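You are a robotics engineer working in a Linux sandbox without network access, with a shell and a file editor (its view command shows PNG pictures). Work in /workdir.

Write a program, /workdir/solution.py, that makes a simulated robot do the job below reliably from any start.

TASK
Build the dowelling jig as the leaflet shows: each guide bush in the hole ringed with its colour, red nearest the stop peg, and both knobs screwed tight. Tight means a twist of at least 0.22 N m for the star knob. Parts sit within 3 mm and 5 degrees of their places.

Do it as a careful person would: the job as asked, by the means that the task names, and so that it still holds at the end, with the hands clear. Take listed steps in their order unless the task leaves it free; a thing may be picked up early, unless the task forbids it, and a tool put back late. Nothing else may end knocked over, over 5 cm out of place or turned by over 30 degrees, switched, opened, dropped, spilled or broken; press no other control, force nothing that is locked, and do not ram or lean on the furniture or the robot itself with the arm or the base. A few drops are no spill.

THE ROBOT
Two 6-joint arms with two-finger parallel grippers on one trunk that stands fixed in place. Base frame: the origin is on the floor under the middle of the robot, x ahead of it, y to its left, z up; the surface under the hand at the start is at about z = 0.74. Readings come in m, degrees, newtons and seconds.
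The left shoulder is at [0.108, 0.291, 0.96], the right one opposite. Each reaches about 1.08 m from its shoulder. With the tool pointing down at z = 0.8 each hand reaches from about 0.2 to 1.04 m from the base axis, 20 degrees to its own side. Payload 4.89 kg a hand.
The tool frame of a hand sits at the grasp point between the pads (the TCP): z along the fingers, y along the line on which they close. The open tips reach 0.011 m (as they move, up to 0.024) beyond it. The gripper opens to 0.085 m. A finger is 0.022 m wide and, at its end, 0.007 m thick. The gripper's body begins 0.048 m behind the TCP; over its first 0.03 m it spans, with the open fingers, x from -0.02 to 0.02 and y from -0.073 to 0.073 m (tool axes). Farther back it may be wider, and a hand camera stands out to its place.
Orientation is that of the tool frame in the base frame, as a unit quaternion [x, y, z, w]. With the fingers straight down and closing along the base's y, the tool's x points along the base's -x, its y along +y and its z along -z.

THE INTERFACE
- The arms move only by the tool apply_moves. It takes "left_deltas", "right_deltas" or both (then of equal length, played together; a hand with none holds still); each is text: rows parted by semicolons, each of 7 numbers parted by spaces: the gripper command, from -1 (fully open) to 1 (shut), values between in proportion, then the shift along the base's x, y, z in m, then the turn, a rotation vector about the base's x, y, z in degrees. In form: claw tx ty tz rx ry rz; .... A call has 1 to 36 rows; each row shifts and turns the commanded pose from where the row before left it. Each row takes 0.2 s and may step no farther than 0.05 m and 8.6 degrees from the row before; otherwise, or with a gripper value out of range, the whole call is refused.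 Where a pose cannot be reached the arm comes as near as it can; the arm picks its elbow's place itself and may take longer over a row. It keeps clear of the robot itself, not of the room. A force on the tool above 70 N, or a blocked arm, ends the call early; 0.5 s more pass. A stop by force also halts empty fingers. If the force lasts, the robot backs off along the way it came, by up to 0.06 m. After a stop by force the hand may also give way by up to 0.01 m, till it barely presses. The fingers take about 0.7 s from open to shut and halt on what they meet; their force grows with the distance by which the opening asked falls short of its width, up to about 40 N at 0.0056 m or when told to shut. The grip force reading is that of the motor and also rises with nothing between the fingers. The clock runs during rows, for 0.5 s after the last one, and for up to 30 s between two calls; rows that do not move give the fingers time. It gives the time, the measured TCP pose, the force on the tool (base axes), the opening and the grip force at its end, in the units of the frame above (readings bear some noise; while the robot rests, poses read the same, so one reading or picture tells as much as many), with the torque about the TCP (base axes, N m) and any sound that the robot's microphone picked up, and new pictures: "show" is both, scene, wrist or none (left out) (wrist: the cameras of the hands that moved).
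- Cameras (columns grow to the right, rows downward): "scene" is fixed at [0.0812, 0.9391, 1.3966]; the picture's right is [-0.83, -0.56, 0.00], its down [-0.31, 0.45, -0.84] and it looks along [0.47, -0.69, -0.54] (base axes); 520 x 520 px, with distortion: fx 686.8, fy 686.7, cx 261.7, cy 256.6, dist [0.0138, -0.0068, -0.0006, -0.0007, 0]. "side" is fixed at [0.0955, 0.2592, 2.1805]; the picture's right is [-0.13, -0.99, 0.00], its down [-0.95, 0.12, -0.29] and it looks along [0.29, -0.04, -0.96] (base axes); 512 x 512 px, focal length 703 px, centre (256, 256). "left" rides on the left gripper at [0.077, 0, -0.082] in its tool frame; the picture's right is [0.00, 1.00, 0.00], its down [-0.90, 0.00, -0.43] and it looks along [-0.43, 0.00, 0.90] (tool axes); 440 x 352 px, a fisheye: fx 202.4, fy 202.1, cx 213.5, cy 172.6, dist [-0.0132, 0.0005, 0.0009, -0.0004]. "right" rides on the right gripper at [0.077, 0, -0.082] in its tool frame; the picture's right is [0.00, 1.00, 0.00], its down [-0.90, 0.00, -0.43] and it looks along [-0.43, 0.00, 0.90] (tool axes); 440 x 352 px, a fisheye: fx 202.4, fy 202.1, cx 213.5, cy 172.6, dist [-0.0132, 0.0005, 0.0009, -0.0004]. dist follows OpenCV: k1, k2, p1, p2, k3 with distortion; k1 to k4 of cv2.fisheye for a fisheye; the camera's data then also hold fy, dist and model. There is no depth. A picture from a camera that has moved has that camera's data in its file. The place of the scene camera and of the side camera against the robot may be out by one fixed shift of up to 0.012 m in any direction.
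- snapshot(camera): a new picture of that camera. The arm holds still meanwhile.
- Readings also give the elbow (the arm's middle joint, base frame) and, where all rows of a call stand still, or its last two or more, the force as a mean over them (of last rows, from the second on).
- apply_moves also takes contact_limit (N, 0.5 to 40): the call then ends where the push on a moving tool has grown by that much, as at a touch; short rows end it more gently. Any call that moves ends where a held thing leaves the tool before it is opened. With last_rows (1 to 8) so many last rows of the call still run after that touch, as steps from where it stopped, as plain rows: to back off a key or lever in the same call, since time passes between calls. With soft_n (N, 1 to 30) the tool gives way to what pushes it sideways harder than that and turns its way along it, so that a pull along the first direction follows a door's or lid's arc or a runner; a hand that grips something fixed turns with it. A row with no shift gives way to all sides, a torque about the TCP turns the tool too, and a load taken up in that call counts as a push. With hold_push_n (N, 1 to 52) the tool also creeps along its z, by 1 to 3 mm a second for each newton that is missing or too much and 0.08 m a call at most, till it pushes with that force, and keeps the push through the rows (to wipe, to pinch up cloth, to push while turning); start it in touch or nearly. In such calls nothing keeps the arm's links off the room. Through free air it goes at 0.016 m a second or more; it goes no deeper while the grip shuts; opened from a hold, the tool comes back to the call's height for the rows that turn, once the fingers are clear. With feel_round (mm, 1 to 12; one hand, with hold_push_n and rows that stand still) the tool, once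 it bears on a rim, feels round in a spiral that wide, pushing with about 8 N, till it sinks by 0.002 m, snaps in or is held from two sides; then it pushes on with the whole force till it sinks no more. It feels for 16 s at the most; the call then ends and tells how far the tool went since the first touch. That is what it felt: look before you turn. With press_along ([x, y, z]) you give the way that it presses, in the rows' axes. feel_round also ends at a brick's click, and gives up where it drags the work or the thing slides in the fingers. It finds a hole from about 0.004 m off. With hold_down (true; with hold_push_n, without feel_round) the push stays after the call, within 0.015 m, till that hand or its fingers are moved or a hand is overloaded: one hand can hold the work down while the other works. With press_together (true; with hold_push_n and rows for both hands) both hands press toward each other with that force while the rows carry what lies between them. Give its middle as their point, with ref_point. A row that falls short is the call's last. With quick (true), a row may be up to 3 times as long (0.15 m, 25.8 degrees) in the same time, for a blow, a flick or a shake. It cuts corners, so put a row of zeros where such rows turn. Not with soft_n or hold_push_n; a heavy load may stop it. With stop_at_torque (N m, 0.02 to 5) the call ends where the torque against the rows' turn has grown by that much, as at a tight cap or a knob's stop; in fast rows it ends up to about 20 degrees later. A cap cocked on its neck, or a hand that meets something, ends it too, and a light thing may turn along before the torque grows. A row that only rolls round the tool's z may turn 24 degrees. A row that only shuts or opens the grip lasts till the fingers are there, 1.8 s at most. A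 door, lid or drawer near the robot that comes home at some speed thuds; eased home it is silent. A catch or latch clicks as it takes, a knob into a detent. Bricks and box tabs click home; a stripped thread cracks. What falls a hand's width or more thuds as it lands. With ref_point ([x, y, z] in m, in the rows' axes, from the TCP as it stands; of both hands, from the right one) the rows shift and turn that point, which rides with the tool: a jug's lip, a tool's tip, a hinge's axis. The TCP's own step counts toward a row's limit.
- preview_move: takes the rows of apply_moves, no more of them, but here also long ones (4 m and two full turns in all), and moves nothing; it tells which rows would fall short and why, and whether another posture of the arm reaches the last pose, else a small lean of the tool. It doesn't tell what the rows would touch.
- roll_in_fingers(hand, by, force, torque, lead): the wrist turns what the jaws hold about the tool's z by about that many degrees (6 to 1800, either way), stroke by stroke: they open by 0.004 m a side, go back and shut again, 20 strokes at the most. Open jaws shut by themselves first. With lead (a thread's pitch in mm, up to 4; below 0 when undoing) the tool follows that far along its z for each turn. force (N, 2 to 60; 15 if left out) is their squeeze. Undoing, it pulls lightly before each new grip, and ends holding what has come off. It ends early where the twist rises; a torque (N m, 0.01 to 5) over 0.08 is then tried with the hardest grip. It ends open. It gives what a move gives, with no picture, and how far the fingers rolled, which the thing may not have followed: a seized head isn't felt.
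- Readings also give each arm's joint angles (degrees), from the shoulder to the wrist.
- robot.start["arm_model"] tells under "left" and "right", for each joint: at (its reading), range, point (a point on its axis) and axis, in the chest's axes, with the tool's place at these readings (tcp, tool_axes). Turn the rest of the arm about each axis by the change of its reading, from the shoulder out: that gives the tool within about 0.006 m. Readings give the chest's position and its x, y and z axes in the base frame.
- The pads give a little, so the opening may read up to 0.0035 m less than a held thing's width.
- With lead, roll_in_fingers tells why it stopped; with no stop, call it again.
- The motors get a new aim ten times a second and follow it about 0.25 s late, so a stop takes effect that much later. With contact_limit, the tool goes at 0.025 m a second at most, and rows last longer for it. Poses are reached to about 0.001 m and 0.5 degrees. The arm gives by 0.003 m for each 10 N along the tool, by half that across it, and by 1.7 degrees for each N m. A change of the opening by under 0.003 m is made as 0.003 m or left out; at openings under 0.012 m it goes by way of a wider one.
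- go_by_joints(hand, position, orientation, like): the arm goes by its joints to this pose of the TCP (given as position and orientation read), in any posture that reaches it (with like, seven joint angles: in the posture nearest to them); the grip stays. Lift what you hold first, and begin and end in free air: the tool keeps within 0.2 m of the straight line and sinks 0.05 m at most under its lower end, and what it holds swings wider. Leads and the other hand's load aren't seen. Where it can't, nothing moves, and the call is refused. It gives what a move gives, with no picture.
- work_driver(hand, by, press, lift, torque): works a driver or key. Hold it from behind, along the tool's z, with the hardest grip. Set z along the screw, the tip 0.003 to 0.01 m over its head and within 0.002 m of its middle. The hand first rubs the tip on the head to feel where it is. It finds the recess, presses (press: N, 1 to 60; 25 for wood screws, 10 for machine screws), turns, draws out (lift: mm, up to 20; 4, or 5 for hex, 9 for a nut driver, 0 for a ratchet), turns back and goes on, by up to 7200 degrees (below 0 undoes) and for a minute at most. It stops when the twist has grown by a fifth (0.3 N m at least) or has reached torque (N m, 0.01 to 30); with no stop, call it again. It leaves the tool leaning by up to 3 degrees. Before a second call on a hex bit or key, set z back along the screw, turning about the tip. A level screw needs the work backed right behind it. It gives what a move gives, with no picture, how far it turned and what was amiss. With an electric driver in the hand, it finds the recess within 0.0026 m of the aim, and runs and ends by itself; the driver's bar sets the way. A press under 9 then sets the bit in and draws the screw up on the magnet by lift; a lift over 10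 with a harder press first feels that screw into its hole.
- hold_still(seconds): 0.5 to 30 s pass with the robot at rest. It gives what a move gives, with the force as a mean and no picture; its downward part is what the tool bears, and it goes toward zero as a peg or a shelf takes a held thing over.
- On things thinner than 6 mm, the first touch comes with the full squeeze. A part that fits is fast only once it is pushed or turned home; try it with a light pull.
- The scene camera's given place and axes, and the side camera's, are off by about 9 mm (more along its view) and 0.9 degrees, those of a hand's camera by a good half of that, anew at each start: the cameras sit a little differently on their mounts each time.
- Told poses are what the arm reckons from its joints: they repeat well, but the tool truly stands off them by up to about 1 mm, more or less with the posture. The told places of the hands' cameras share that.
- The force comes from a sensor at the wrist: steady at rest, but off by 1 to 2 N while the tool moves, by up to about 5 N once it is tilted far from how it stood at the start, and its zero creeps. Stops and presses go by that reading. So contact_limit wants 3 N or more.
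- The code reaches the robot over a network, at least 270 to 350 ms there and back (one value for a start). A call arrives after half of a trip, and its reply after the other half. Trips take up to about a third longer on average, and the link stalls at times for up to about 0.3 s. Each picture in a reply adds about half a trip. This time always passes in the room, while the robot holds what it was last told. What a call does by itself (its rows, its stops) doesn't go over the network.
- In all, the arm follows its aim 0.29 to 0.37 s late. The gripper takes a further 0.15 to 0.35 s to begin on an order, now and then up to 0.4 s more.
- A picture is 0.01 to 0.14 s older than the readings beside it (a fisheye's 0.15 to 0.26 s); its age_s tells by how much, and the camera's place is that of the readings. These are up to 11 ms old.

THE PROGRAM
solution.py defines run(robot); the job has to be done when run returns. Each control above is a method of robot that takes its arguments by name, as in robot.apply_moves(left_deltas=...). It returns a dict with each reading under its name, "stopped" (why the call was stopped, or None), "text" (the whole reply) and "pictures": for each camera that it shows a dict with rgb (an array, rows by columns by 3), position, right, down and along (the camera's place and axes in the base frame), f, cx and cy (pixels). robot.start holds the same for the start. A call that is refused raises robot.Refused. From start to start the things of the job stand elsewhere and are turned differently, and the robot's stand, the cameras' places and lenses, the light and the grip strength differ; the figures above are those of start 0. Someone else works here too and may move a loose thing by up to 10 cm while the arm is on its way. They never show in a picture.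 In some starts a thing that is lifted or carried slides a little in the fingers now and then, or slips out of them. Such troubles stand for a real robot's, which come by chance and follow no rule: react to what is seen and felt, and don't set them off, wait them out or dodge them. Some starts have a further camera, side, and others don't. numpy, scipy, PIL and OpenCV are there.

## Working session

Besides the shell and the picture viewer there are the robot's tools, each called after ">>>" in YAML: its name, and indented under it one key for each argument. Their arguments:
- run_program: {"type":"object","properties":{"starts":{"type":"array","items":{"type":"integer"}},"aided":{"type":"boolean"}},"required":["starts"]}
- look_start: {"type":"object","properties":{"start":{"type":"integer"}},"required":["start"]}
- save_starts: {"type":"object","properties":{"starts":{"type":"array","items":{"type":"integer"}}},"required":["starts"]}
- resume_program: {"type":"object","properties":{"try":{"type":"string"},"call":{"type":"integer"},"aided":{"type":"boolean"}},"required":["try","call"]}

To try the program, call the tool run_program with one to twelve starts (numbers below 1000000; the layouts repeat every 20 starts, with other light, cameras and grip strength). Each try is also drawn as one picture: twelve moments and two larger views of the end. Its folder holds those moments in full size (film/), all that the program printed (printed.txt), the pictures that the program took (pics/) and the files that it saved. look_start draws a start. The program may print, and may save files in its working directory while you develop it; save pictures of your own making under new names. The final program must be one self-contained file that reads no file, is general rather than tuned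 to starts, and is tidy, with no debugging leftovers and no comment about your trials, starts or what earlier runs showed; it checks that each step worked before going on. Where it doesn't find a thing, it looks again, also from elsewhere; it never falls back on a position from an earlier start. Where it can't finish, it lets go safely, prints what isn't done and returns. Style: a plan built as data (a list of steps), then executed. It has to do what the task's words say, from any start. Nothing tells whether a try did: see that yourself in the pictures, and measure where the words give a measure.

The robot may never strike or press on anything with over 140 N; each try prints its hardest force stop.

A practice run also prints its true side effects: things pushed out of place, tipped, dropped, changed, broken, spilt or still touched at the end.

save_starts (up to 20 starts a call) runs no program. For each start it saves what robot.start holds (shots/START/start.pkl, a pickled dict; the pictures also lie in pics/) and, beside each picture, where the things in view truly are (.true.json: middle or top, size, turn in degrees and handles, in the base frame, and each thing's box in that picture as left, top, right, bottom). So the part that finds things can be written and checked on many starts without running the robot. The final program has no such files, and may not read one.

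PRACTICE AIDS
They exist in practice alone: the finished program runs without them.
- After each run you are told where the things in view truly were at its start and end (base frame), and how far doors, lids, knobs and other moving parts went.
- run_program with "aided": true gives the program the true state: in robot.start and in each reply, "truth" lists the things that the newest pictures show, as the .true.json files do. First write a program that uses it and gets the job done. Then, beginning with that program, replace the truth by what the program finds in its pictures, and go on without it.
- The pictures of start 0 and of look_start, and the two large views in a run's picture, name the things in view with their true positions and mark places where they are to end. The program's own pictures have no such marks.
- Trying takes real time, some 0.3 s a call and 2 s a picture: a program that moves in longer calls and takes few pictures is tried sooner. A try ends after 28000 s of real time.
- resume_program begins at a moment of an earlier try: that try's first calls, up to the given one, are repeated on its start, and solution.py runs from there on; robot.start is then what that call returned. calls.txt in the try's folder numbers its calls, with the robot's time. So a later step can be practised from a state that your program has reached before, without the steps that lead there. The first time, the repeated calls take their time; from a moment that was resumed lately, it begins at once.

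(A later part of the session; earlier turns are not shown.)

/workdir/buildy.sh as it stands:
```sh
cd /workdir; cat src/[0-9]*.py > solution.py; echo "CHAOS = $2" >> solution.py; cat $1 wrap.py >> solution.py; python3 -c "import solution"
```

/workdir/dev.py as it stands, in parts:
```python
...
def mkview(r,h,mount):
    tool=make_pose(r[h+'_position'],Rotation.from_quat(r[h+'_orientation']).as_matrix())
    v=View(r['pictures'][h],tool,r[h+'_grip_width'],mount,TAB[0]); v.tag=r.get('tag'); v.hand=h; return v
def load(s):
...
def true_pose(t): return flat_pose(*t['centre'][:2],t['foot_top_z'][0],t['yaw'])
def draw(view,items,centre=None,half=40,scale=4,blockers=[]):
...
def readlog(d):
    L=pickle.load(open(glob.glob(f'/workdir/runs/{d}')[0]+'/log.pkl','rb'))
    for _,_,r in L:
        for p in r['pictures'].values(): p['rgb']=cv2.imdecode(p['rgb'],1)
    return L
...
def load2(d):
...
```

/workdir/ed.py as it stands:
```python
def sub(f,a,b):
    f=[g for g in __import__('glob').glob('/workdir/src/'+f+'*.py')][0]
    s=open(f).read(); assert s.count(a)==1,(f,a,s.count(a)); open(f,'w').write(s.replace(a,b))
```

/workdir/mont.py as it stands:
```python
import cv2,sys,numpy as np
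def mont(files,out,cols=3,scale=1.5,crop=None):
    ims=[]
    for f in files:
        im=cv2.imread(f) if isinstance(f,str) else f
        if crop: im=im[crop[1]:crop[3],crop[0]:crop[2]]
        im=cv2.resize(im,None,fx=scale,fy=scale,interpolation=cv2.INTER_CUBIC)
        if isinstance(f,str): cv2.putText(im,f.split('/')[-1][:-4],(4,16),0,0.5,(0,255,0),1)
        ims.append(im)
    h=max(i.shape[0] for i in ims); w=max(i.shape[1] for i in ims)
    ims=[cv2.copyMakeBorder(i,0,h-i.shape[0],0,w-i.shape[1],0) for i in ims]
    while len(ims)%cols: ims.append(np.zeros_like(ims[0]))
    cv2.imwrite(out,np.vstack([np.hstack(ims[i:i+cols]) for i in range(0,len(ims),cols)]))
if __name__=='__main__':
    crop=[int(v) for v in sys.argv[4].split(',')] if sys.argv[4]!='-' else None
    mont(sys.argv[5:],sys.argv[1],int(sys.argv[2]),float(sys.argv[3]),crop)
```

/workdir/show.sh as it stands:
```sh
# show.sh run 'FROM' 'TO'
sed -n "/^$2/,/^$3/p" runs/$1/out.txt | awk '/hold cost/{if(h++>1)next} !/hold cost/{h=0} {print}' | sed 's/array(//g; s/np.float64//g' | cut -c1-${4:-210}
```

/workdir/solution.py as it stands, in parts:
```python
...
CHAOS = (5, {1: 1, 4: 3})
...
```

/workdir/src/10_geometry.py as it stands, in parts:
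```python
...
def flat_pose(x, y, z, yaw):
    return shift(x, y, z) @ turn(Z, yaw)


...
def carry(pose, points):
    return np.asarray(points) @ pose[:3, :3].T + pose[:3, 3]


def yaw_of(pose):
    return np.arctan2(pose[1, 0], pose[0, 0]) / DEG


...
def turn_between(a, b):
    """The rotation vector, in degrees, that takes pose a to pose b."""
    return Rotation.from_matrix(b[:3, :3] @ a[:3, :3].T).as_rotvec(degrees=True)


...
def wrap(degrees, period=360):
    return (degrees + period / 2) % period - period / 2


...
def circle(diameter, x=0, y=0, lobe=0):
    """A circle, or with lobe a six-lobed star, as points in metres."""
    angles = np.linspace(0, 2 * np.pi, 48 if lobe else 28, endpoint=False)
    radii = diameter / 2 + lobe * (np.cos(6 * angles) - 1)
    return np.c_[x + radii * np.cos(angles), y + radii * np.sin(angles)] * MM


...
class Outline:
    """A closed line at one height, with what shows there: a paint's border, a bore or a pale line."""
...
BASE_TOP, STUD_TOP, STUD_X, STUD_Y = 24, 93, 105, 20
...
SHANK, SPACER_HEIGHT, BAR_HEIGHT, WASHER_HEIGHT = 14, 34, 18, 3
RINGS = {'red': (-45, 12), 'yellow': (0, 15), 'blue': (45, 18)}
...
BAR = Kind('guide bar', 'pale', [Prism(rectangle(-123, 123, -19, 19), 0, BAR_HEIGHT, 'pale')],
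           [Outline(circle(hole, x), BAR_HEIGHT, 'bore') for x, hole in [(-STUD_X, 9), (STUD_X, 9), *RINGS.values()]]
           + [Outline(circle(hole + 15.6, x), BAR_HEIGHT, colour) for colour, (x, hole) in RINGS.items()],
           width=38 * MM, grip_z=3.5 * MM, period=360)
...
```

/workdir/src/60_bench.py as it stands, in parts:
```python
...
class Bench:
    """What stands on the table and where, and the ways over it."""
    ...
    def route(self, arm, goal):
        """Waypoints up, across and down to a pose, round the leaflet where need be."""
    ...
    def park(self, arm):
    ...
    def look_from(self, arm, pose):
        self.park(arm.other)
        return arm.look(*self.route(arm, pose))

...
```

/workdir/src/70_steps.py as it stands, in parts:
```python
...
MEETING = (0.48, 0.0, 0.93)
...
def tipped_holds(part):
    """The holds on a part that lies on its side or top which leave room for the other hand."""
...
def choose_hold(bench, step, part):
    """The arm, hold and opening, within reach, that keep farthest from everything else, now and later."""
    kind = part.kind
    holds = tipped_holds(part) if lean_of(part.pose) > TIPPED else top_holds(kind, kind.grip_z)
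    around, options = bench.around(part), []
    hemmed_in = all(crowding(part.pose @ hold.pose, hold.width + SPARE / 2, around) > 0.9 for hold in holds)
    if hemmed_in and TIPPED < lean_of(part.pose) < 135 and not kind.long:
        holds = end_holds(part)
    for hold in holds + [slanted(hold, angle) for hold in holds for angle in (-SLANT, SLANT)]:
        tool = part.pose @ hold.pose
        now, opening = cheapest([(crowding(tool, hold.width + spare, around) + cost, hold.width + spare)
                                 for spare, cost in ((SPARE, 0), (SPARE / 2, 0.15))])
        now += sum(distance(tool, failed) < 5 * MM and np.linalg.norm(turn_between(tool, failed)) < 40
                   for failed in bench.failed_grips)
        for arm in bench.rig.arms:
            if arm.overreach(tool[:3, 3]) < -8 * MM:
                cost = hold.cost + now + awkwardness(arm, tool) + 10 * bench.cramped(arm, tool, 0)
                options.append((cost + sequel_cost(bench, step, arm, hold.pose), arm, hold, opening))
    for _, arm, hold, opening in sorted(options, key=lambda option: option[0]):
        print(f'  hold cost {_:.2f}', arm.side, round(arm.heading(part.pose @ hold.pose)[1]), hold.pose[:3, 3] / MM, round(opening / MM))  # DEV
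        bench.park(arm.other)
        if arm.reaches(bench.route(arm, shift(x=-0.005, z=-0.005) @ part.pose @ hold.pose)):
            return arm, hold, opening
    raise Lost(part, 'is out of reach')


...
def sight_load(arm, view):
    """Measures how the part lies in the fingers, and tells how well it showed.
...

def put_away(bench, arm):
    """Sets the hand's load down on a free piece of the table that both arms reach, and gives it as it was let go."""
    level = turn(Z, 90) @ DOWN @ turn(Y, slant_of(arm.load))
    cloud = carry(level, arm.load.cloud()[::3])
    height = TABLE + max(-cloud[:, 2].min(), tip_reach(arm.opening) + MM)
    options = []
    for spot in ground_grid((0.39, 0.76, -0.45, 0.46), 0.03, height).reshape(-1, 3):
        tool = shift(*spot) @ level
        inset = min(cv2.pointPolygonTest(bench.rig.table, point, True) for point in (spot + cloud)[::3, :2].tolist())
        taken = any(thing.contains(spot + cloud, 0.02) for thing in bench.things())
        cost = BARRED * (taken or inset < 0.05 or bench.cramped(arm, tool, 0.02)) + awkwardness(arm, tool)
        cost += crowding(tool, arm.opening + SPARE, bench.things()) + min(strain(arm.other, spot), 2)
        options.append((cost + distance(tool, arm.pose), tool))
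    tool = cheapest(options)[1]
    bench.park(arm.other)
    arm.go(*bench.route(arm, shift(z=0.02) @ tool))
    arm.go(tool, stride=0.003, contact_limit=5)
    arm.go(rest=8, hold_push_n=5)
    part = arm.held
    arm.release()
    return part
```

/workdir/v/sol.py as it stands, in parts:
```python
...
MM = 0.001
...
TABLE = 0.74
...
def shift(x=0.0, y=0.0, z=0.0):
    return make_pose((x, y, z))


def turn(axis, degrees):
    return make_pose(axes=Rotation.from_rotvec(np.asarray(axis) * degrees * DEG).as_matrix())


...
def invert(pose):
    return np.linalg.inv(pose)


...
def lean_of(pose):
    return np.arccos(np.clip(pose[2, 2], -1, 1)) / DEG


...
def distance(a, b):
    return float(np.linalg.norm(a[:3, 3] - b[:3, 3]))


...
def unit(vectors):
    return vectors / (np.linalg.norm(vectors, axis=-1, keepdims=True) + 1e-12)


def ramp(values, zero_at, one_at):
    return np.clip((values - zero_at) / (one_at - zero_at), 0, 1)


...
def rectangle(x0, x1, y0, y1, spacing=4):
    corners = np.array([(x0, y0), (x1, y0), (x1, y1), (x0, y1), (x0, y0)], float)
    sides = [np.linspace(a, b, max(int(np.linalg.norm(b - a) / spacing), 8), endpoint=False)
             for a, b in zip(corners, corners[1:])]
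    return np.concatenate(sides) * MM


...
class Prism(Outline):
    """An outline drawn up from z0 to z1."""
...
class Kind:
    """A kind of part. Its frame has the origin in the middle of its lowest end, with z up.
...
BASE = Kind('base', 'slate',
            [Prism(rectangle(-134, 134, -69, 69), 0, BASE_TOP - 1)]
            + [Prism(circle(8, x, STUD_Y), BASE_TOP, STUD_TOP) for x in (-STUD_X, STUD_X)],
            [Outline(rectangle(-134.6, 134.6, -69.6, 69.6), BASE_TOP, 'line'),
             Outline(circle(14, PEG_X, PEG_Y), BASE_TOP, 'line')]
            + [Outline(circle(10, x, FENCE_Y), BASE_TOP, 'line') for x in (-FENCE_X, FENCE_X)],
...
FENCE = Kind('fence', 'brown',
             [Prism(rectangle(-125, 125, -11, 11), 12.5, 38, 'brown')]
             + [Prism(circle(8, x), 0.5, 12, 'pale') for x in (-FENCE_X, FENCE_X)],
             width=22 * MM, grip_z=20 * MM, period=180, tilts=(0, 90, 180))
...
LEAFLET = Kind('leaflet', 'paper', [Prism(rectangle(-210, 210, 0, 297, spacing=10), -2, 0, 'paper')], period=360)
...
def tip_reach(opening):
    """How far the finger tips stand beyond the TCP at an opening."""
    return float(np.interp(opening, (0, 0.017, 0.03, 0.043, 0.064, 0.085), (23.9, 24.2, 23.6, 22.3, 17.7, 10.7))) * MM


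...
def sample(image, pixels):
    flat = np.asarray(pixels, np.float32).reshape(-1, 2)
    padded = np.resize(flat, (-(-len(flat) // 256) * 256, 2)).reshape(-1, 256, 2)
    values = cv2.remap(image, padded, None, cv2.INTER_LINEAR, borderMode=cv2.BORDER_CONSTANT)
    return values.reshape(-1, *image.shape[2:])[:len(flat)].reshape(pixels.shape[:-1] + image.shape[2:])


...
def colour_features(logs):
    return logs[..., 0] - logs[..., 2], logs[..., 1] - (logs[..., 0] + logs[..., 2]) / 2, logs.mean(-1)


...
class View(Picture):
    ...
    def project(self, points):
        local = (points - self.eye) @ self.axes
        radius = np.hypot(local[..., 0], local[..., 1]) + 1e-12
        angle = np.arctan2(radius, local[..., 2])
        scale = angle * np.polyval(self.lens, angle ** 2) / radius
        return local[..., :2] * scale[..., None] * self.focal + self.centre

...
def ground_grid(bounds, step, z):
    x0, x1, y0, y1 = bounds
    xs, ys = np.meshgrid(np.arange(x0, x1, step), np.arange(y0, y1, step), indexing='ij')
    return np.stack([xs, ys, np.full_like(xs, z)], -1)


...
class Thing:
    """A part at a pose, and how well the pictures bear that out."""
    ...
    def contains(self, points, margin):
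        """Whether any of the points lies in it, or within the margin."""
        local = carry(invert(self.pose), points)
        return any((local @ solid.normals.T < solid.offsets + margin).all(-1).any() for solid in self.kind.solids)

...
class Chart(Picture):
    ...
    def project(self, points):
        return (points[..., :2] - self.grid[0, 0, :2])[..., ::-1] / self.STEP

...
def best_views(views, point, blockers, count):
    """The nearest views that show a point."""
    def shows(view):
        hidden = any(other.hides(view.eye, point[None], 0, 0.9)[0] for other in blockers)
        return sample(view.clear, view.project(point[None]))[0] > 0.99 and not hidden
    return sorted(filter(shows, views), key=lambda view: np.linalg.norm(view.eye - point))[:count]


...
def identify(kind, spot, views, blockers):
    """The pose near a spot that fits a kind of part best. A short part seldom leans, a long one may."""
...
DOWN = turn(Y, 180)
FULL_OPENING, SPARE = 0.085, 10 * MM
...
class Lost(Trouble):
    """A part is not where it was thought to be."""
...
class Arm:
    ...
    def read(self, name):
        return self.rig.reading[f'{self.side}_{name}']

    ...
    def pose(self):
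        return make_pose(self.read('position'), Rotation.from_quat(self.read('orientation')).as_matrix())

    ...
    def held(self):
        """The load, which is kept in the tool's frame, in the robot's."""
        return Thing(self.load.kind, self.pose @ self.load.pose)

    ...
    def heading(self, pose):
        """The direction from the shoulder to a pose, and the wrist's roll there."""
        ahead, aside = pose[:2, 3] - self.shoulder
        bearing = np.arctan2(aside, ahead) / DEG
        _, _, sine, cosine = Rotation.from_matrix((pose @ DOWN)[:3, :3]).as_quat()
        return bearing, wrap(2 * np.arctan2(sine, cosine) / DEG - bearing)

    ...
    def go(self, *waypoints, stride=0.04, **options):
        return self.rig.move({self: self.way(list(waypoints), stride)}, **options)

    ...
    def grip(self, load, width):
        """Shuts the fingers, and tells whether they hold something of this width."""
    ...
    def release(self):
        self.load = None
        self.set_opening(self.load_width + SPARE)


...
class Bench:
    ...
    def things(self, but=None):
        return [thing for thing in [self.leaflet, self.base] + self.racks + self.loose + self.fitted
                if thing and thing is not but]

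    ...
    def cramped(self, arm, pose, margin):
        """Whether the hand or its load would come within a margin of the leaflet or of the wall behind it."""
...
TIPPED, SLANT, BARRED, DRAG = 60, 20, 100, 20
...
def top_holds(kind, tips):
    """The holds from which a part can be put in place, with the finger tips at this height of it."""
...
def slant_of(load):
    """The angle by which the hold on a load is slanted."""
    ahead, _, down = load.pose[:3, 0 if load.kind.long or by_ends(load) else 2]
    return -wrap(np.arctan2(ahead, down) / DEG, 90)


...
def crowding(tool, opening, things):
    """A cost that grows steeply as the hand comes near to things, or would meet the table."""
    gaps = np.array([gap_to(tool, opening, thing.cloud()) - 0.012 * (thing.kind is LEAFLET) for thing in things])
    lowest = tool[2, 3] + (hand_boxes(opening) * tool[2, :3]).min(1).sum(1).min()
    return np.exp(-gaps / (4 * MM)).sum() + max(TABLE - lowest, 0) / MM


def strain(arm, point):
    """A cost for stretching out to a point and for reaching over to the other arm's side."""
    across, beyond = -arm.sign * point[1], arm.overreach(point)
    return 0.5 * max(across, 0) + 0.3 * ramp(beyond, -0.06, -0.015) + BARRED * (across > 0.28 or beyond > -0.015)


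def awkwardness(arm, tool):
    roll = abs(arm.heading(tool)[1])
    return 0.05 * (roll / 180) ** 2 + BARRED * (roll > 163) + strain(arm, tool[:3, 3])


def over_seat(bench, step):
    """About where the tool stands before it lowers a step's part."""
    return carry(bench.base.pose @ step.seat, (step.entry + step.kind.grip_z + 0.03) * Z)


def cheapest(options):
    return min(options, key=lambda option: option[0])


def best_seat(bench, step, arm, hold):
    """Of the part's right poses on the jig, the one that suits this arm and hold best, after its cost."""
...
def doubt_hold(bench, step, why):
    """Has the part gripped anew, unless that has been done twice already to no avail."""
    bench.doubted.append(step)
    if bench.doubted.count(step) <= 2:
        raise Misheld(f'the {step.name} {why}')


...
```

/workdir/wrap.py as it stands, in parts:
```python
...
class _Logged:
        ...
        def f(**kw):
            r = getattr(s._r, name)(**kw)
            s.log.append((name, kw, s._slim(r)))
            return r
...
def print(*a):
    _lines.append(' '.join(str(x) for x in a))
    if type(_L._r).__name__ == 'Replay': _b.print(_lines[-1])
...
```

```bash
cd /workdir; bash show.sh 033_start208 'GUIDE BAR' 'XXX' | cut -c1-130 | tail -22; cat > t45.py <<'E'
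from dev import *
ims=[]
for d,P in (('033_start208',(0.573,-0.003,0.758)),('033_start219',(0.619,-0.051,0.758)),('033_start207',(0.72,0.115,0.78))):
    L=readlog(d); P=np.array(P); n=0
    for i,(_,k,r) in enumerate(L):
        t=[t for t in r.get('truth',[]) if 'bar' in t['name'] and t['tilt']>170]
        for h in r['pictures']:
            if t and n<2:
                v=mkview(r,h,np.zeros(6))
                if np.linalg.norm(v.eye-P)<0.24:
                    n+=1; print(d,i,h); ims.append(draw(v,[],P,120,2))
cv2.imwrite('v/m.png',np.vstack([np.hstack(ims[0::2]),np.hstack(ims[1::2])]))
E
python3 t45.py
```

```text
  at [0.3  0.8  0.46] None
  grip 0.0379 41.7
  DROP stopped in row 7 (left hand): the held thing left the tool; the commanded pose is now the measured one [597.13  68.62 922.4
Trouble: the guide bar slipped out of the fingers.
guide bar [(0.55, [573.52, -37.09, 749.  ]), 0)]
  again [(0.61, [573.43, -37.25, 749.  ]), 0), (0.18, [435.95,  20.37, 749.  ]), 0), (0.06, [528.34, 190.64, 772.87]), 0)]
FOUND guide bar 0.61 [573.43 -37.25 749.  ] 0 true [([573., -37., 749.]), 180, -23.0)]
  hold cost 0.05 left 13 [-25.    0.   26.3] 48
  seen 0.59 [0.66 1.18] 0
  seen 0.52 [0.48 0.04] 0
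  at [-0.3  -0.18  0.37] None
  grip 0.0379 42.3
  load 0.45 [-0.2   0.85  2.15] [0.05 1.73 0.3 ] 0.0379
  jig 0.46 [0.27 1.05] -0.37 [0.03]
  load 0.49 [ 0.06  0.13 -0.12] [-0.01  0.1  -0.3 ] 0.0379
  jig 0.45 [0.03 0.13] -0.01 [0.02]
  lowered [0.16 0.25 0.66] [-0.04  0.    0.27] [0.5, 1.4, 0.1] 0.04 0.0379 []
  lowered [0.06 0.22 0.66] [-0.04  0.    0.27] [-0.1, 1.4, 0.1] 0.0 0.0379 ['stopped in rowhe tool changed by as much as was as']
  pushed [0.21 0.25 0.71] [-0.03 -0.11  0.27] [-2.5, 2.2, 9.9] 0.01 0.0379 []
  jig 0.36 [-0.03 -0.12] 0.46 [0.21]
  placed 0.51 [ 0.38 -0.03  0.88] 1.1
The jig is built.
033_start208 165 right
033_start208 166 right
033_start219 135 right
033_start219 136 right
033_start207 321 left
033_start207 322 left
```

View /workdir/v/m.png

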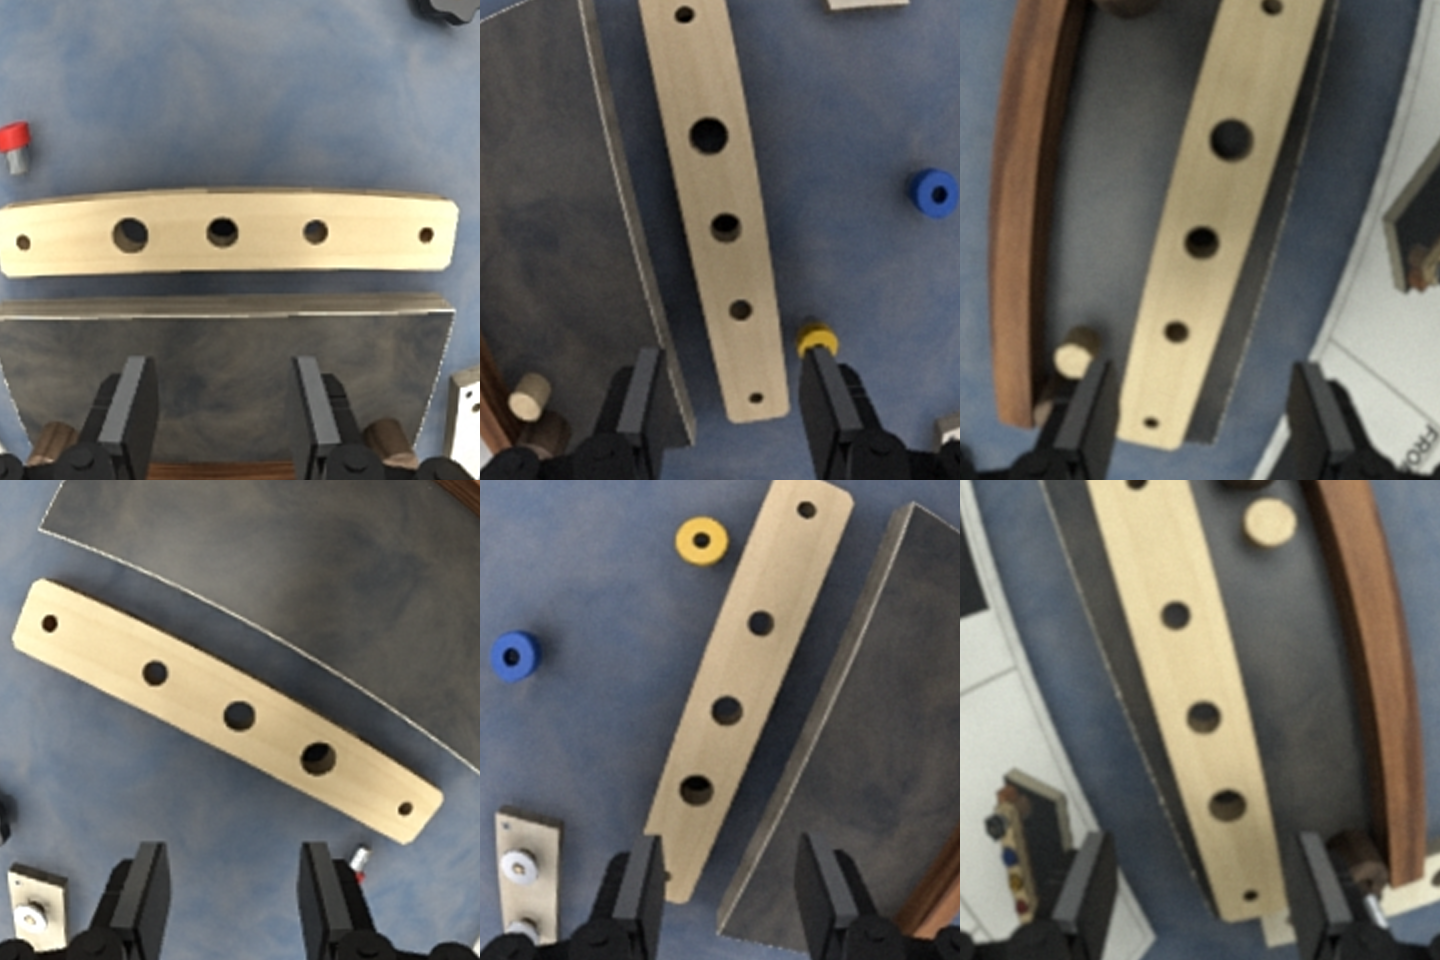

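```bash
cd /workdir; python3 - <<'E'
from ed import sub
sub('10',"""           [Outline(circle(hole, x), BAR_HEIGHT, 'bore') for x, hole in [(-STUD_X, 9), (STUD_X, 9), *RINGS.values()]]
""","""           [Outline(circle(hole, x), z, 'bore')
            for x, hole in [(-STUD_X, 9), (STUD_X, 9), *RINGS.values()] for z in (0, BAR_HEIGHT)]
""")
E
cat > t46.py <<'E'
from dev import *
def scores(views,t):
    spot=flat_pose(*t['centre'][:2],t['centre'][2]-0.009,t['yaw'])
    out=[]
    for tilt in (0,180,90,-90):
        K=replace(BAR,tilts=(tilt,)); f=identify(K,spot,views,[]); out.append(f'{f.match:.2f}(y{abs(wrap(yaw_of(f.pose)-t["yaw"])):.0f})')
    return ' '.join(out)
for s in sys.argv[1:]:
    V,T,M,L=load2(s)
    t=[t for t in T if 'bar' in t['name']][0]
    print(s,'survey',scores(V,t),flush=True)
    if s.startswith('033'):
        last=None; VV=[]
        for _,k,r in L[20:]:
            b=[t for t in r.get('truth',[]) if 'bar' in t['name']]
            if not r['pictures']: continue
            if b and last is not None and np.linalg.norm(np.array(b[0]['centre'])-last['centre'])>0.002:
                if len(VV)>8 and last['centre'][2]<0.8: print('   tilt',last['tilt'],len(VV),scores(VV,last),'| far',scores(VV[:18],last),flush=True)
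                VV=[]
            if b: last=b[0]
            VV+=[mkview(r,h,M[h]) for h in r['pictures']]
E
export OMP_NUM_THREADS=1 OPENBLAS_NUM_THREADS=1
(python3 t46.py 033_start208 033_start219 028_start20{0,1,2,3,4,7,9} > v/a.txt 2>&1 &) ; timeout 570 python3 t46.py 033_start207 031_start2{05,06,08,10,11,12,13,14,15,16,17,18}; sleep 20; cat v/a.txt
```

```text
033_start207 survey 0.64(y0) 0.79(y0) 0.23(y180) 0.27(y0)
   tilt 0 208 0.78(y0) 0.81(y0) 0.12(y0) 0.21(y177) | far 0.63(y0) 0.79(y0) 0.44(y180) 0.57(y0)
   tilt 0 24 0.80(y0) 0.80(y0) 0.22(y0) 0.22(y180) | far 0.63(y0) 0.78(y0) 0.24(y0) 0.25(y180)
   tilt 180 24 0.53(y0) 0.80(y0) 0.29(y0) 0.33(y180) | far 0.57(y0) 0.80(y0) 0.05(y1) 0.02(y180)
   tilt 0 24 0.80(y0) 0.80(y0) 0.16(y0) 0.20(y180) | far 0.63(y0) 0.80(y0) 0.06(y0) 0.11(y180)
031_start205 survey 0.78(y0) 0.88(y0) 0.26(y0) 0.31(y0)
031_start206 survey 0.71(y0) 0.78(y0) 0.23(y0) 0.26(y177)
031_start208 survey 0.55(y0) 0.70(y0) 0.16(y0) 0.21(y0)
031_start210 survey 0.69(y0) 0.83(y0) 0.27(y0) 0.29(y0)
031_start211 survey 0.50(y1) 0.66(y1) 0.25(y180) 0.30(y0)
031_start212 survey 0.81(y0) 0.88(y0) 0.27(y0) 0.33(y0)
031_start213 survey 0.70(y0) 0.82(y0) 0.29(y0) 0.32(y0)
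031_start214 survey 0.64(y0) 0.77(y0) 0.23(y0) 0.35(y0)
031_start215 survey 0.66(y0) 0.81(y0) 0.22(y0) 0.28(y180)
031_start216 survey 0.64(y0) 0.84(y0) 0.45(y0) 0.36(y180)
031_start217 survey 0.82(y0) 0.88(y0) 0.25(y0) 0.28(y0)
031_start218 survey 0.67(y0) 0.80(y0) 0.37(y179) 0.46(y1)
033_start208 survey 0.55(y0) 0.71(y0) 0.17(y180) 0.24(y0)
   tilt 0 79 0.75(y0) 0.79(y0) -0.01(y0) 0.03(y180) | far 0.38(y0) 0.54(y0) 0.18(y0) 0.22(y180)
   tilt 180 22 0.56(y0) 0.81(y0) 0.05(y0) 0.11(y0) | far 0.53(y0) 0.75(y0) 0.23(y0) 0.25(y180)
   tilt 180 24 0.54(y0) 0.78(y0) 0.10(y0) 0.15(y0) | far 0.60(y0) 0.84(y0) 0.23(y0) 0.30(y0)
   tilt 180 24 0.53(y0) 0.77(y0) 0.09(y1) 0.14(y1) | far 0.60(y0) 0.84(y0) 0.21(y0) 0.27(y0)
   tilt 180 23 0.55(y0) 0.80(y0) 0.09(y1) 0.13(y1) | far 0.54(y0) 0.76(y0) 0.18(y0) 0.21(y180)
033_start219 survey 0.65(y1) 0.80(y1) 0.05(y180) 0.12(y0)
   tilt 0 52 0.87(y0) 0.93(y0) 0.02(y1) 0.09(y0) | far 0.83(y0) 0.93(y1) 0.03(y180) 0.12(y0)
   tilt 180 22 0.62(y0) 0.91(y0) -0.02(y180) 0.04(y0) | far 0.61(y0) 0.84(y0) 0.23(y0) 0.25(y180)
   tilt 0 22 0.91(y0) 0.91(y0) 0.10(y0) 0.13(y0) | far 0.69(y0) 0.84(y0) 0.27(y0) 0.29(y0)
   tilt 0 24 0.93(y0) 0.93(y0) 0.04(y180) 0.07(y0) | far 0.77(y0) 0.90(y0) -0.01(y180) 0.03(y0)
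028_start200 survey 0.46(y0) 0.64(y0) 0.21(y0) 0.25(y180)
028_start201 survey 0.75(y0) 0.83(y0) 0.23(y0) 0.25(y0)
028_start202 survey 0.60(y0) 0.75(y0) 0.19(y0) 0.21(y177)
028_start203 survey 0.70(y0) 0.84(y0) 0.26(y0) 0.33(y0)
028_start204 survey 0.80(y0) 0.87(y0) 0.23(y180) 0.32(y0)
028_start207 survey 0.65(y0) 0.79(y0) 0.23(y180) 0.27(y0)
028_start209 survey 0.68(y1) 0.80(y1) 0.22(y1) 0.27(y178)
```

```bash
cd /workdir; cat > t47.py <<'E'
from dev import *
ims=[]
for s in ('028_start200','031_start211','031_start217'):
    V,T,M,L=load2(s)
    t=[t for t in T if 'bar' in t['name']][0]; P=true_pose(t)
    for v in best_views(V,np.array(t['centre']),[],2):
        print(s,np.linalg.norm(v.eye-t['centre']))
        ims.append(draw(v,[(replace(BAR,marks=BAR.marks[-3:]),P)],t['centre'],60,4))
        for c,(x,hole) in RINGS.items():
            prof=[np.mean(colour_features(sample(v.logs,v.project(carry(P,np.c_[circle(hole+d,x),np.full(28,.018)])))),axis=1) for d in range(2,26,3)]
            print('  ',c,np.array(prof).T[1 if c!='blue' else 0])
cv2.imwrite('v/m.png',np.vstack([np.hstack(ims[0::2]),np.hstack(ims[1::2])]))
E
python3 t47.py
```

```text
028_start200 0.3164237421190018
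   red [ 0.05  0.02 -0.01 -0.02 -0.02  0.01  0.03  0.05]
   yellow [0.11 0.13 0.15 0.16 0.16 0.14 0.11 0.09]
   blue [0.4  0.33 0.28 0.26 0.27 0.32 0.36 0.41]
028_start200 0.4364558696917102
   red [0.03 0.01 0.   0.   0.01 0.01 0.03 0.04]
   yellow [0.12 0.13 0.14 0.14 0.13 0.12 0.1  0.09]
   blue [0.37 0.33 0.3  0.29 0.3  0.32 0.34 0.37]
031_start211 0.28745454162645195
   red [ 0.05  0.02 -0.03 -0.07 -0.06 -0.01  0.04  0.06]
   yellow [0.09 0.12 0.17 0.2  0.19 0.15 0.11 0.08]
   blue [0.44 0.33 0.22 0.17 0.19 0.26 0.34 0.39]
031_start211 0.3727656117854455
   red [ 0.04  0.01 -0.   -0.01 -0.    0.02  0.04  0.06]
   yellow [0.12 0.13 0.14 0.15 0.14 0.13 0.11 0.1 ]
   blue [0.36 0.33 0.31 0.3  0.31 0.33 0.37 0.4 ]
031_start217 0.2103762860858006
   red [ 0.07  0.04 -0.06 -0.18 -0.16 -0.04  0.05  0.07]
   yellow [0.07 0.1  0.18 0.27 0.26 0.17 0.1  0.07]
   blue [ 0.49  0.41  0.14 -0.16 -0.12  0.19  0.41  0.43]
031_start217 0.2138788979044283
   red [ 0.07  0.04 -0.06 -0.18 -0.16 -0.03  0.05  0.07]
   yellow [0.08 0.1  0.17 0.25 0.24 0.16 0.1  0.08]
   blue [ 0.51  0.4   0.17 -0.05 -0.02  0.23  0.42  0.46]
```

View /workdir/v/m.png

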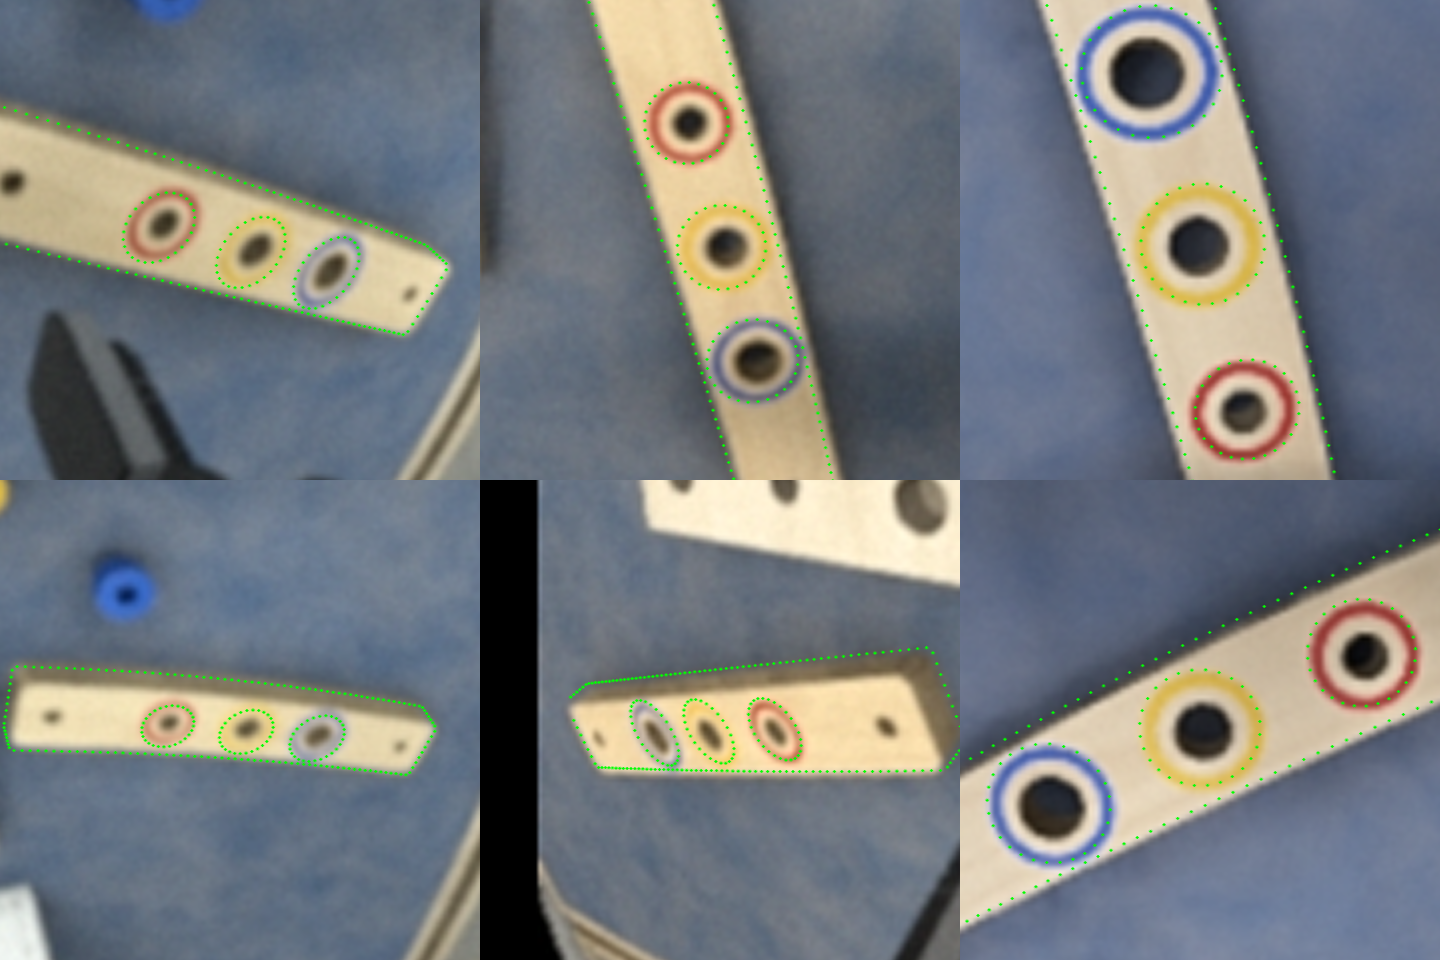

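```bash
cd /workdir; python3 - <<'E'
from ed import sub
sub('10',"width=38 * MM, grip_z=3.5 * MM, period=360)","width=38 * MM, grip_z=3.5 * MM, period=360, tilts=(0, 90, -90, 180))")
sub('40','''def identify(kind''','''def rings_agree(bar, views):
    """Whether the guide bar shows its rings on the right face. From afar the yellow one is still greener than the red."""
    evidence = 0.0
    for view in views:
        slope = unit(carry(invert(bar.pose), view.eye))[2]
        face = bar.pose @ shift(z=BAR.deck * (slope > 0))
        rings = [np.pad(circle(hole + 12.5, x), ((0, 0), (0, 1))) for x, hole in RINGS.values()]
        red, yellow, _ = np.median(colour_features(sample(view.logs, view.project(carry(face, rings))))[1], axis=1)
        evidence += slope * (yellow - red - 0.06)
    print('   rings', round(lean_of(bar.pose)), round(bar.match, 2), round(evidence, 3)) if bar.match > 0.45 else 0  # DEV
    return evidence > 0


def identify(kind''')
sub('40',"""                fit.match -= doubt + 0.04 * (60 < tilt < 135) + 0.2 * unlikely
""","""                wrong_face = kind is BAR and not rings_agree(fit, views)
                fit.match -= doubt + 0.04 * (60 < abs(tilt) < 135) + 0.2 * unlikely + 0.35 * wrong_face
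""")
sub('70',"""    facing = turn(X, -90 if lying else 180)
    if kind.long:
        width = kind.deck - kind.stem if lying else kind.width
""","""    facing = turn(X, -90 * np.sign(part.pose[2, 1]) if lying else 180)
    if kind.long:
        width = kind.deck - kind.solids[0].bottom if lying else kind.width
""")
sub('70',"""    for top in top_holds(kind, max(kind.grip_z, kind.stem + MM)):
""","""    for top in top_holds(kind, kind.grip_z if kind.long else max(kind.grip_z, kind.stem + MM)):
""")
sub('80',"""    if strain(arm.other, over_seat(bench, step)) < BARRED < strain(arm, over_seat(bench, step)):
        doubt_hold(bench, step, 'is in the hand that is too far from its place')
""","""    strains = {each: strain(each, over_seat(bench, step)) for each in rig.arms}
    if max(strains[arm], best_seat(bench, step, arm, invert(arm.load.pose))[0]) > min(strains.values()) + BARRED / 2:
        doubt_hold(bench, step, 'is held so that the hand cannot get to its place')
""")
sub('80',"ATTEMPTS = 9","ATTEMPTS = 12")
sub('70',"""    level = turn(Z, 90) @ DOWN @ turn(Y, slant_of(arm.load))
    cloud = carry(level, arm.load.cloud()[::3])
    height = TABLE + max(-cloud[:, 2].min(), tip_reach(arm.opening) + MM)
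    options = []
    for spot in ground_grid((0.39, 0.76, -0.45, 0.46), 0.03, height).reshape(-1, 3):
        tool = shift(*spot) @ level
        inset = min(cv2.pointPolygonTest(bench.rig.table, point, True) for point in (spot + cloud)[::3, :2].tolist())
        taken = any(thing.contains(spot + cloud, 0.02) for thing in bench.things())
        cost = BARRED * (taken or inset < 0.05 or bench.cramped(arm, tool, 0.02)) + awkwardness(arm, tool)
        cost += crowding(tool, arm.opening + SPARE, bench.things()) + min(strain(arm.other, spot), 2)
        options.append((cost + distance(tool, arm.pose), tool))
    tool = cheapest(options)[1]
""","""    others = KDTree(np.concatenate([thing.cloud()[:, :2] for thing in bench.things()]))
    options = []
    for yaw in range(-90, 91, 45) if arm.load.kind.long else [90]:
        level = turn(Z, yaw) @ DOWN @ turn(Y, slant_of(arm.load))
        cloud = carry(level, arm.load.cloud()[::3])
        height = TABLE + max(-cloud[:, 2].min(), tip_reach(arm.opening) + MM)
        for spot in ground_grid((0.39, 0.76, -0.45, 0.46), 0.03, height).reshape(-1, 3):
            tool, footprint = shift(*spot) @ level, (spot + cloud)[:, :2]
            inset = min(cv2.pointPolygonTest(bench.rig.table, point, True) for point in footprint[::3].tolist())
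            room = min(others.query(footprint)[0].min(), inset - 0.03)
            if room > 0:
                cost = BARRED * (ramp(room, 0.025, 0) ** 3 + bench.cramped(arm, tool, 0.02)) + awkwardness(arm, tool)
                cost += crowding(tool, arm.opening + SPARE, bench.things()) + min(strain(arm.other, spot), 2)
                options.append((cost + distance(tool, arm.pose), tool))
    tool = cheapest(options)[1]
""")
sub('10',"from scipy.spatial.transform import Rotation","from scipy.spatial import KDTree\nfrom scipy.spatial.transform import Rotation")
E
cat > t48.py <<'E'
from dev import *
import sol
for k in (BASE,LEAFLET,BAR,FENCE,Kind('rack','pale',[Prism(rectangle(-60,60,-25,25),0,18)])):
    c=Thing(k,np.eye(4)).cloud()[:,:2]; lo,hi=c.min(0),c.max(0)
    g=np.stack(np.meshgrid(np.arange(lo[0],hi[0],.002),np.arange(lo[1],hi[1],.002)),-1).reshape(-1,2)
    print(k.name,len(c),sol.KDTree(c).query(g)[0].max())
E
python3 t48.py
```

```text
base 5364 0.005251779891740087
leaflet 8236 0.005682742897809221
guide bar 840 0.018093400365635694
fence 672 0.010179502368502277
rack 840 0.00622718056408979
```

```bash
cd /workdir; python3 - <<'E'
from ed import sub
s=open('src/70_steps.py').read()
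a=s.index('def put_away('); b=s.index("    bench.park(arm.other)\n    arm.go(*bench.route(arm, shift(z=0.02) @ tool))")
s=s[:a]+'''def free_place(bench, arm):
    """The tool's pose that stands the hand's load on a free piece of the table which both arms reach."""
    others, options = KDTree(np.concatenate([thing.cloud()[:, :2] for thing in bench.things()])), []
    for yaw in range(-90, 91, 45) if arm.load.kind.long else [90]:
        level = turn(Z, yaw) @ DOWN @ turn(Y, slant_of(arm.load))
        cloud = carry(level, arm.load.cloud()[::3])
        height = TABLE + max(-cloud[:, 2].min(), tip_reach(arm.opening) + MM)
        for spot in ground_grid((0.39, 0.76, -0.45, 0.46), 0.03, height).reshape(-1, 3):
            tool, footprint = shift(*spot) @ level, (spot + cloud)[:, :2]
            inset = min(cv2.pointPolygonTest(bench.rig.table, point, True) for point in footprint[::3].tolist())
            room = min(others.query(footprint)[0].min(), inset - 0.025)
            cost = BARRED * ramp(room, 0.03, 0) ** 3 + awkwardness(arm, tool) + min(strain(arm.other, spot), 2)
            options.append((cost + distance(tool, arm.pose), tool))
    options.sort(key=lambda option: option[0])
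    print('  free', [round(o[0], 2) for o in options[:100:20]])  # DEV
    return cheapest((cost + crowding(tool, arm.opening + SPARE, bench.things()) + BARRED * bench.cramped(arm, tool, 0.02),
                     tool) for cost, tool in options[:100])[1]


def put_away(bench, arm):
    """Sets the hand's load down, and gives it as it was let go."""
    tool = free_place(bench, arm)
'''+s[b:]
open('src/70_steps.py','w').write(s)
E
cat > chaos13.py <<'E'


# ---- dev: the bar set down overturned, then the job goes on
_line_up, _done = line_up, []
PLAN = PLAN[:5]
def _truth(name):
    for _, _, r in _L.log[::-1]:
        c = [(np.array(t['centre']) / MM, t['tilt'], t['yaw']) for t in r.get('truth', []) if name.split()[-1] in t['name'] and name.split()[0] in t['name']] if r['pictures'] else []
        if c: return c
_find_again = Bench.find_again
def _fa(self, thing):
    try: _find_again(self, thing)
    except Trouble:
        print('NOT FOUND', _truth(thing.kind.name)); raise
    part = self.loose[-1]
    print('FOUND', part.kind.name, round(part.match, 2), part.middle / MM, round(lean_of(part.pose)), round(yaw_of(part.pose)), 'put', round(lean_of(thing.pose)), round(yaw_of(thing.pose)), turn_between(thing.pose, part.pose), 'true', _truth(part.kind.name))
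Bench.find_again = _fa
def line_up(bench, step, B):
    if step.kind is BAR and len(_done) < len(CHAOS):
        tilt = CHAOS[len(_done)]; _done.append(tilt)
        A, kind = B.other, B.load.kind
        cur = invert(B.load.pose); best = []
        for h in tipped_holds(Thing(kind, shift(0.5, 0, 0.76) @ turn(X, tilt))):
            angle = lean_of(h.pose @ DOWN)
            place = shift(*MEETING) @ flat_pose(0, 0, 0.12 * (angle > 135), 25 * A.sign * (angle > 135))
            taking, facing = (place @ turn(X, sign * A.sign * angle / 2) @ DOWN for sign in (1, -1))
            t = taking @ invert(cur) @ h.pose
            apart = abs(cur[0, 3] - h.pose[0, 3]); roll = abs(A.heading(t)[1])
            best.append((200 * (1 - t[:3, 2] @ facing[:3, 2]) + (roll / 180) ** 2 + 20 * abs(apart - 0.07) + 100 * (roll > 135 or apart < 0.06) + h.cost, taking, h))
        c, taking, H = cheapest(best); print('reverse cost', tilt, c)
        if c < 50:
            sight_load(B, bench.look_from(B, taking))
            t = B.held.pose @ H.pose
            A.asked_opening = H.width + SPARE
            A.go(*bench.route(A, t @ shift(z=-0.1)), t @ shift(z=-0.04)); A.go(t, stride=0.004, contact_limit=5)
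            print('reverse', A.grip(Thing(kind, invert(H.pose)), H.width), A.opening)
            B.release(); B.go(B.pose @ shift(z=-0.035), stride=0.02); A.go(A.pose @ shift(z=-0.08), stride=0.02)
            raise Lost(put_away(bench, A), 'was overturned')
        return line_up(bench, step, B)
    return _line_up(bench, step, B)
E
bash buildy.sh chaos13.py "[180, 90, -90, 90]"
sed -i 's/^    for tilt in (0,180,90,-90):/    for tilt in (0,180):/' t46.py
export OMP_NUM_THREADS=1 OPENBLAS_NUM_THREADS=1
(python3 t46.py 033_start208 033_start219 028_start20{0,1,2,3,4,7,9} > v/a.txt 2>&1 &) ; timeout 570 python3 t46.py 033_start207 031_start2{05,06,08,10,11,12,13,14,15,16,17,18} > v/b.txt 2>&1; sleep 20; cat v/a.txt v/b.txt | grep -v rings;  cat v/a.txt v/b.txt | grep rings | awk '{print ($2>90)*180, $4}' | sort -k1,1n -k2,2n | awk '{printf "%s:%s ", $1,$2}' | fold -w 200 | awk 'NR%2==1'
```

```text
033_start208 survey 0.55(y0) 0.71(y0)
   tilt 0 79 0.75(y0) 0.79(y0) | far 0.38(y0) 0.54(y0)
   tilt 180 22 0.56(y0) 0.81(y0) | far 0.53(y0) 0.75(y0)
   tilt 180 24 0.54(y0) 0.78(y0) | far 0.60(y0) 0.84(y0)
   tilt 180 24 0.53(y0) 0.77(y0) | far 0.60(y0) 0.84(y0)
   tilt 180 23 0.55(y0) 0.80(y0) | far 0.54(y0) 0.76(y0)
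033_start219 survey 0.65(y1) 0.80(y1)
   tilt 0 52 0.87(y0) 0.93(y0) | far 0.83(y0) 0.93(y1)
   tilt 180 22 0.62(y0) 0.91(y0) | far 0.61(y0) 0.84(y0)
   tilt 0 22 0.91(y0) 0.91(y0) | far 0.69(y0) 0.84(y0)
   tilt 0 24 0.93(y0) 0.93(y0) | far 0.77(y0) 0.90(y0)
028_start200 survey 0.46(y0) 0.64(y0)
028_start201 survey 0.75(y0) 0.83(y0)
028_start202 survey 0.60(y0) 0.75(y0)
028_start203 survey 0.70(y0) 0.84(y0)
028_start204 survey 0.80(y0) 0.87(y0)
028_start207 survey 0.65(y0) 0.79(y0)
028_start209 survey 0.68(y1) 0.80(y1)
033_start207 survey 0.64(y0) 0.79(y0)
   tilt 0 208 0.78(y0) 0.81(y0) | far 0.63(y0) 0.79(y0)
   tilt 0 24 0.80(y0) 0.80(y0) | far 0.63(y0) 0.78(y0)
   tilt 180 24 0.53(y0) 0.80(y0) | far 0.57(y0) 0.80(y0)
   tilt 0 24 0.80(y0) 0.80(y0) | far 0.63(y0) 0.80(y0)
031_start205 survey 0.78(y0) 0.88(y0)
031_start206 survey 0.71(y0) 0.78(y0)
031_start208 survey 0.55(y0) 0.70(y0)
031_start210 survey 0.69(y0) 0.83(y0)
031_start211 survey 0.50(y1) 0.66(y1)
031_start212 survey 0.81(y0) 0.88(y0)
031_start213 survey 0.70(y0) 0.82(y0)
031_start214 survey 0.64(y0) 0.77(y0)
031_start215 survey 0.66(y0) 0.81(y0)
031_start216 survey 0.64(y0) 0.84(y0)
031_start217 survey 0.82(y0) 0.88(y0)
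031_start218 survey 0.67(y0) 0.80(y0)
```

```bash
cd /workdir; sed -i 's/K=replace(BAR,tilts=(tilt,));/K=BAR; K.tilts=(tilt,);/' t46.py
export OMP_NUM_THREADS=1 OPENBLAS_NUM_THREADS=1
(python3 t46.py 033_start208 033_start219 028_start20{0,1,2,3,4,7,9} > v/a.txt 2>&1 &) ; timeout 570 python3 t46.py 033_start207 031_start2{05,06,08,10,11,12,13,14,15,16,17,18} > v/b.txt 2>&1; sleep 20; cat v/a.txt v/b.txt | grep -v rings | tr '\n' ';' | sed 's/(y[01])//g; s/survey//g; s/0.._start//g';  echo; cat v/a.txt v/b.txt | grep rings | awk '{print ($4<0?-$4:$4)}' | sort -n | awk 'NR<8 || NR%20==0' | tr '\n' ' '
```

```text
208  0.55 0.36;   tilt 0 79 0.75 0.44 | far 0.38 0.19;   tilt 180 22 0.21 0.81 | far 0.18 0.75;   tilt 180 24 0.19 0.78 | far 0.25 0.84;   tilt 180 24 0.18 0.77 | far 0.25 0.84;   tilt 180 23 0.20 0.80 | far 0.19 0.76;219  0.65 0.45;   tilt 0 52 0.87 0.58 | far 0.83 0.58;Traceback (most recent call last):;  File "/workdir/t46.py", line 1, in <module>;    from dev import *;  File "/workdir/dev.py", line 9, in <module>;    CAMR=Rotation.from_euler('xyz',[-25.52,0,90],degrees=True).as_matrix();         ^^^^^^^^;NameError: name 'Rotation' is not defined;
0.141 0.141 0.189 0.189 0.191 0.191 0.206 0.212 0.578 
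```

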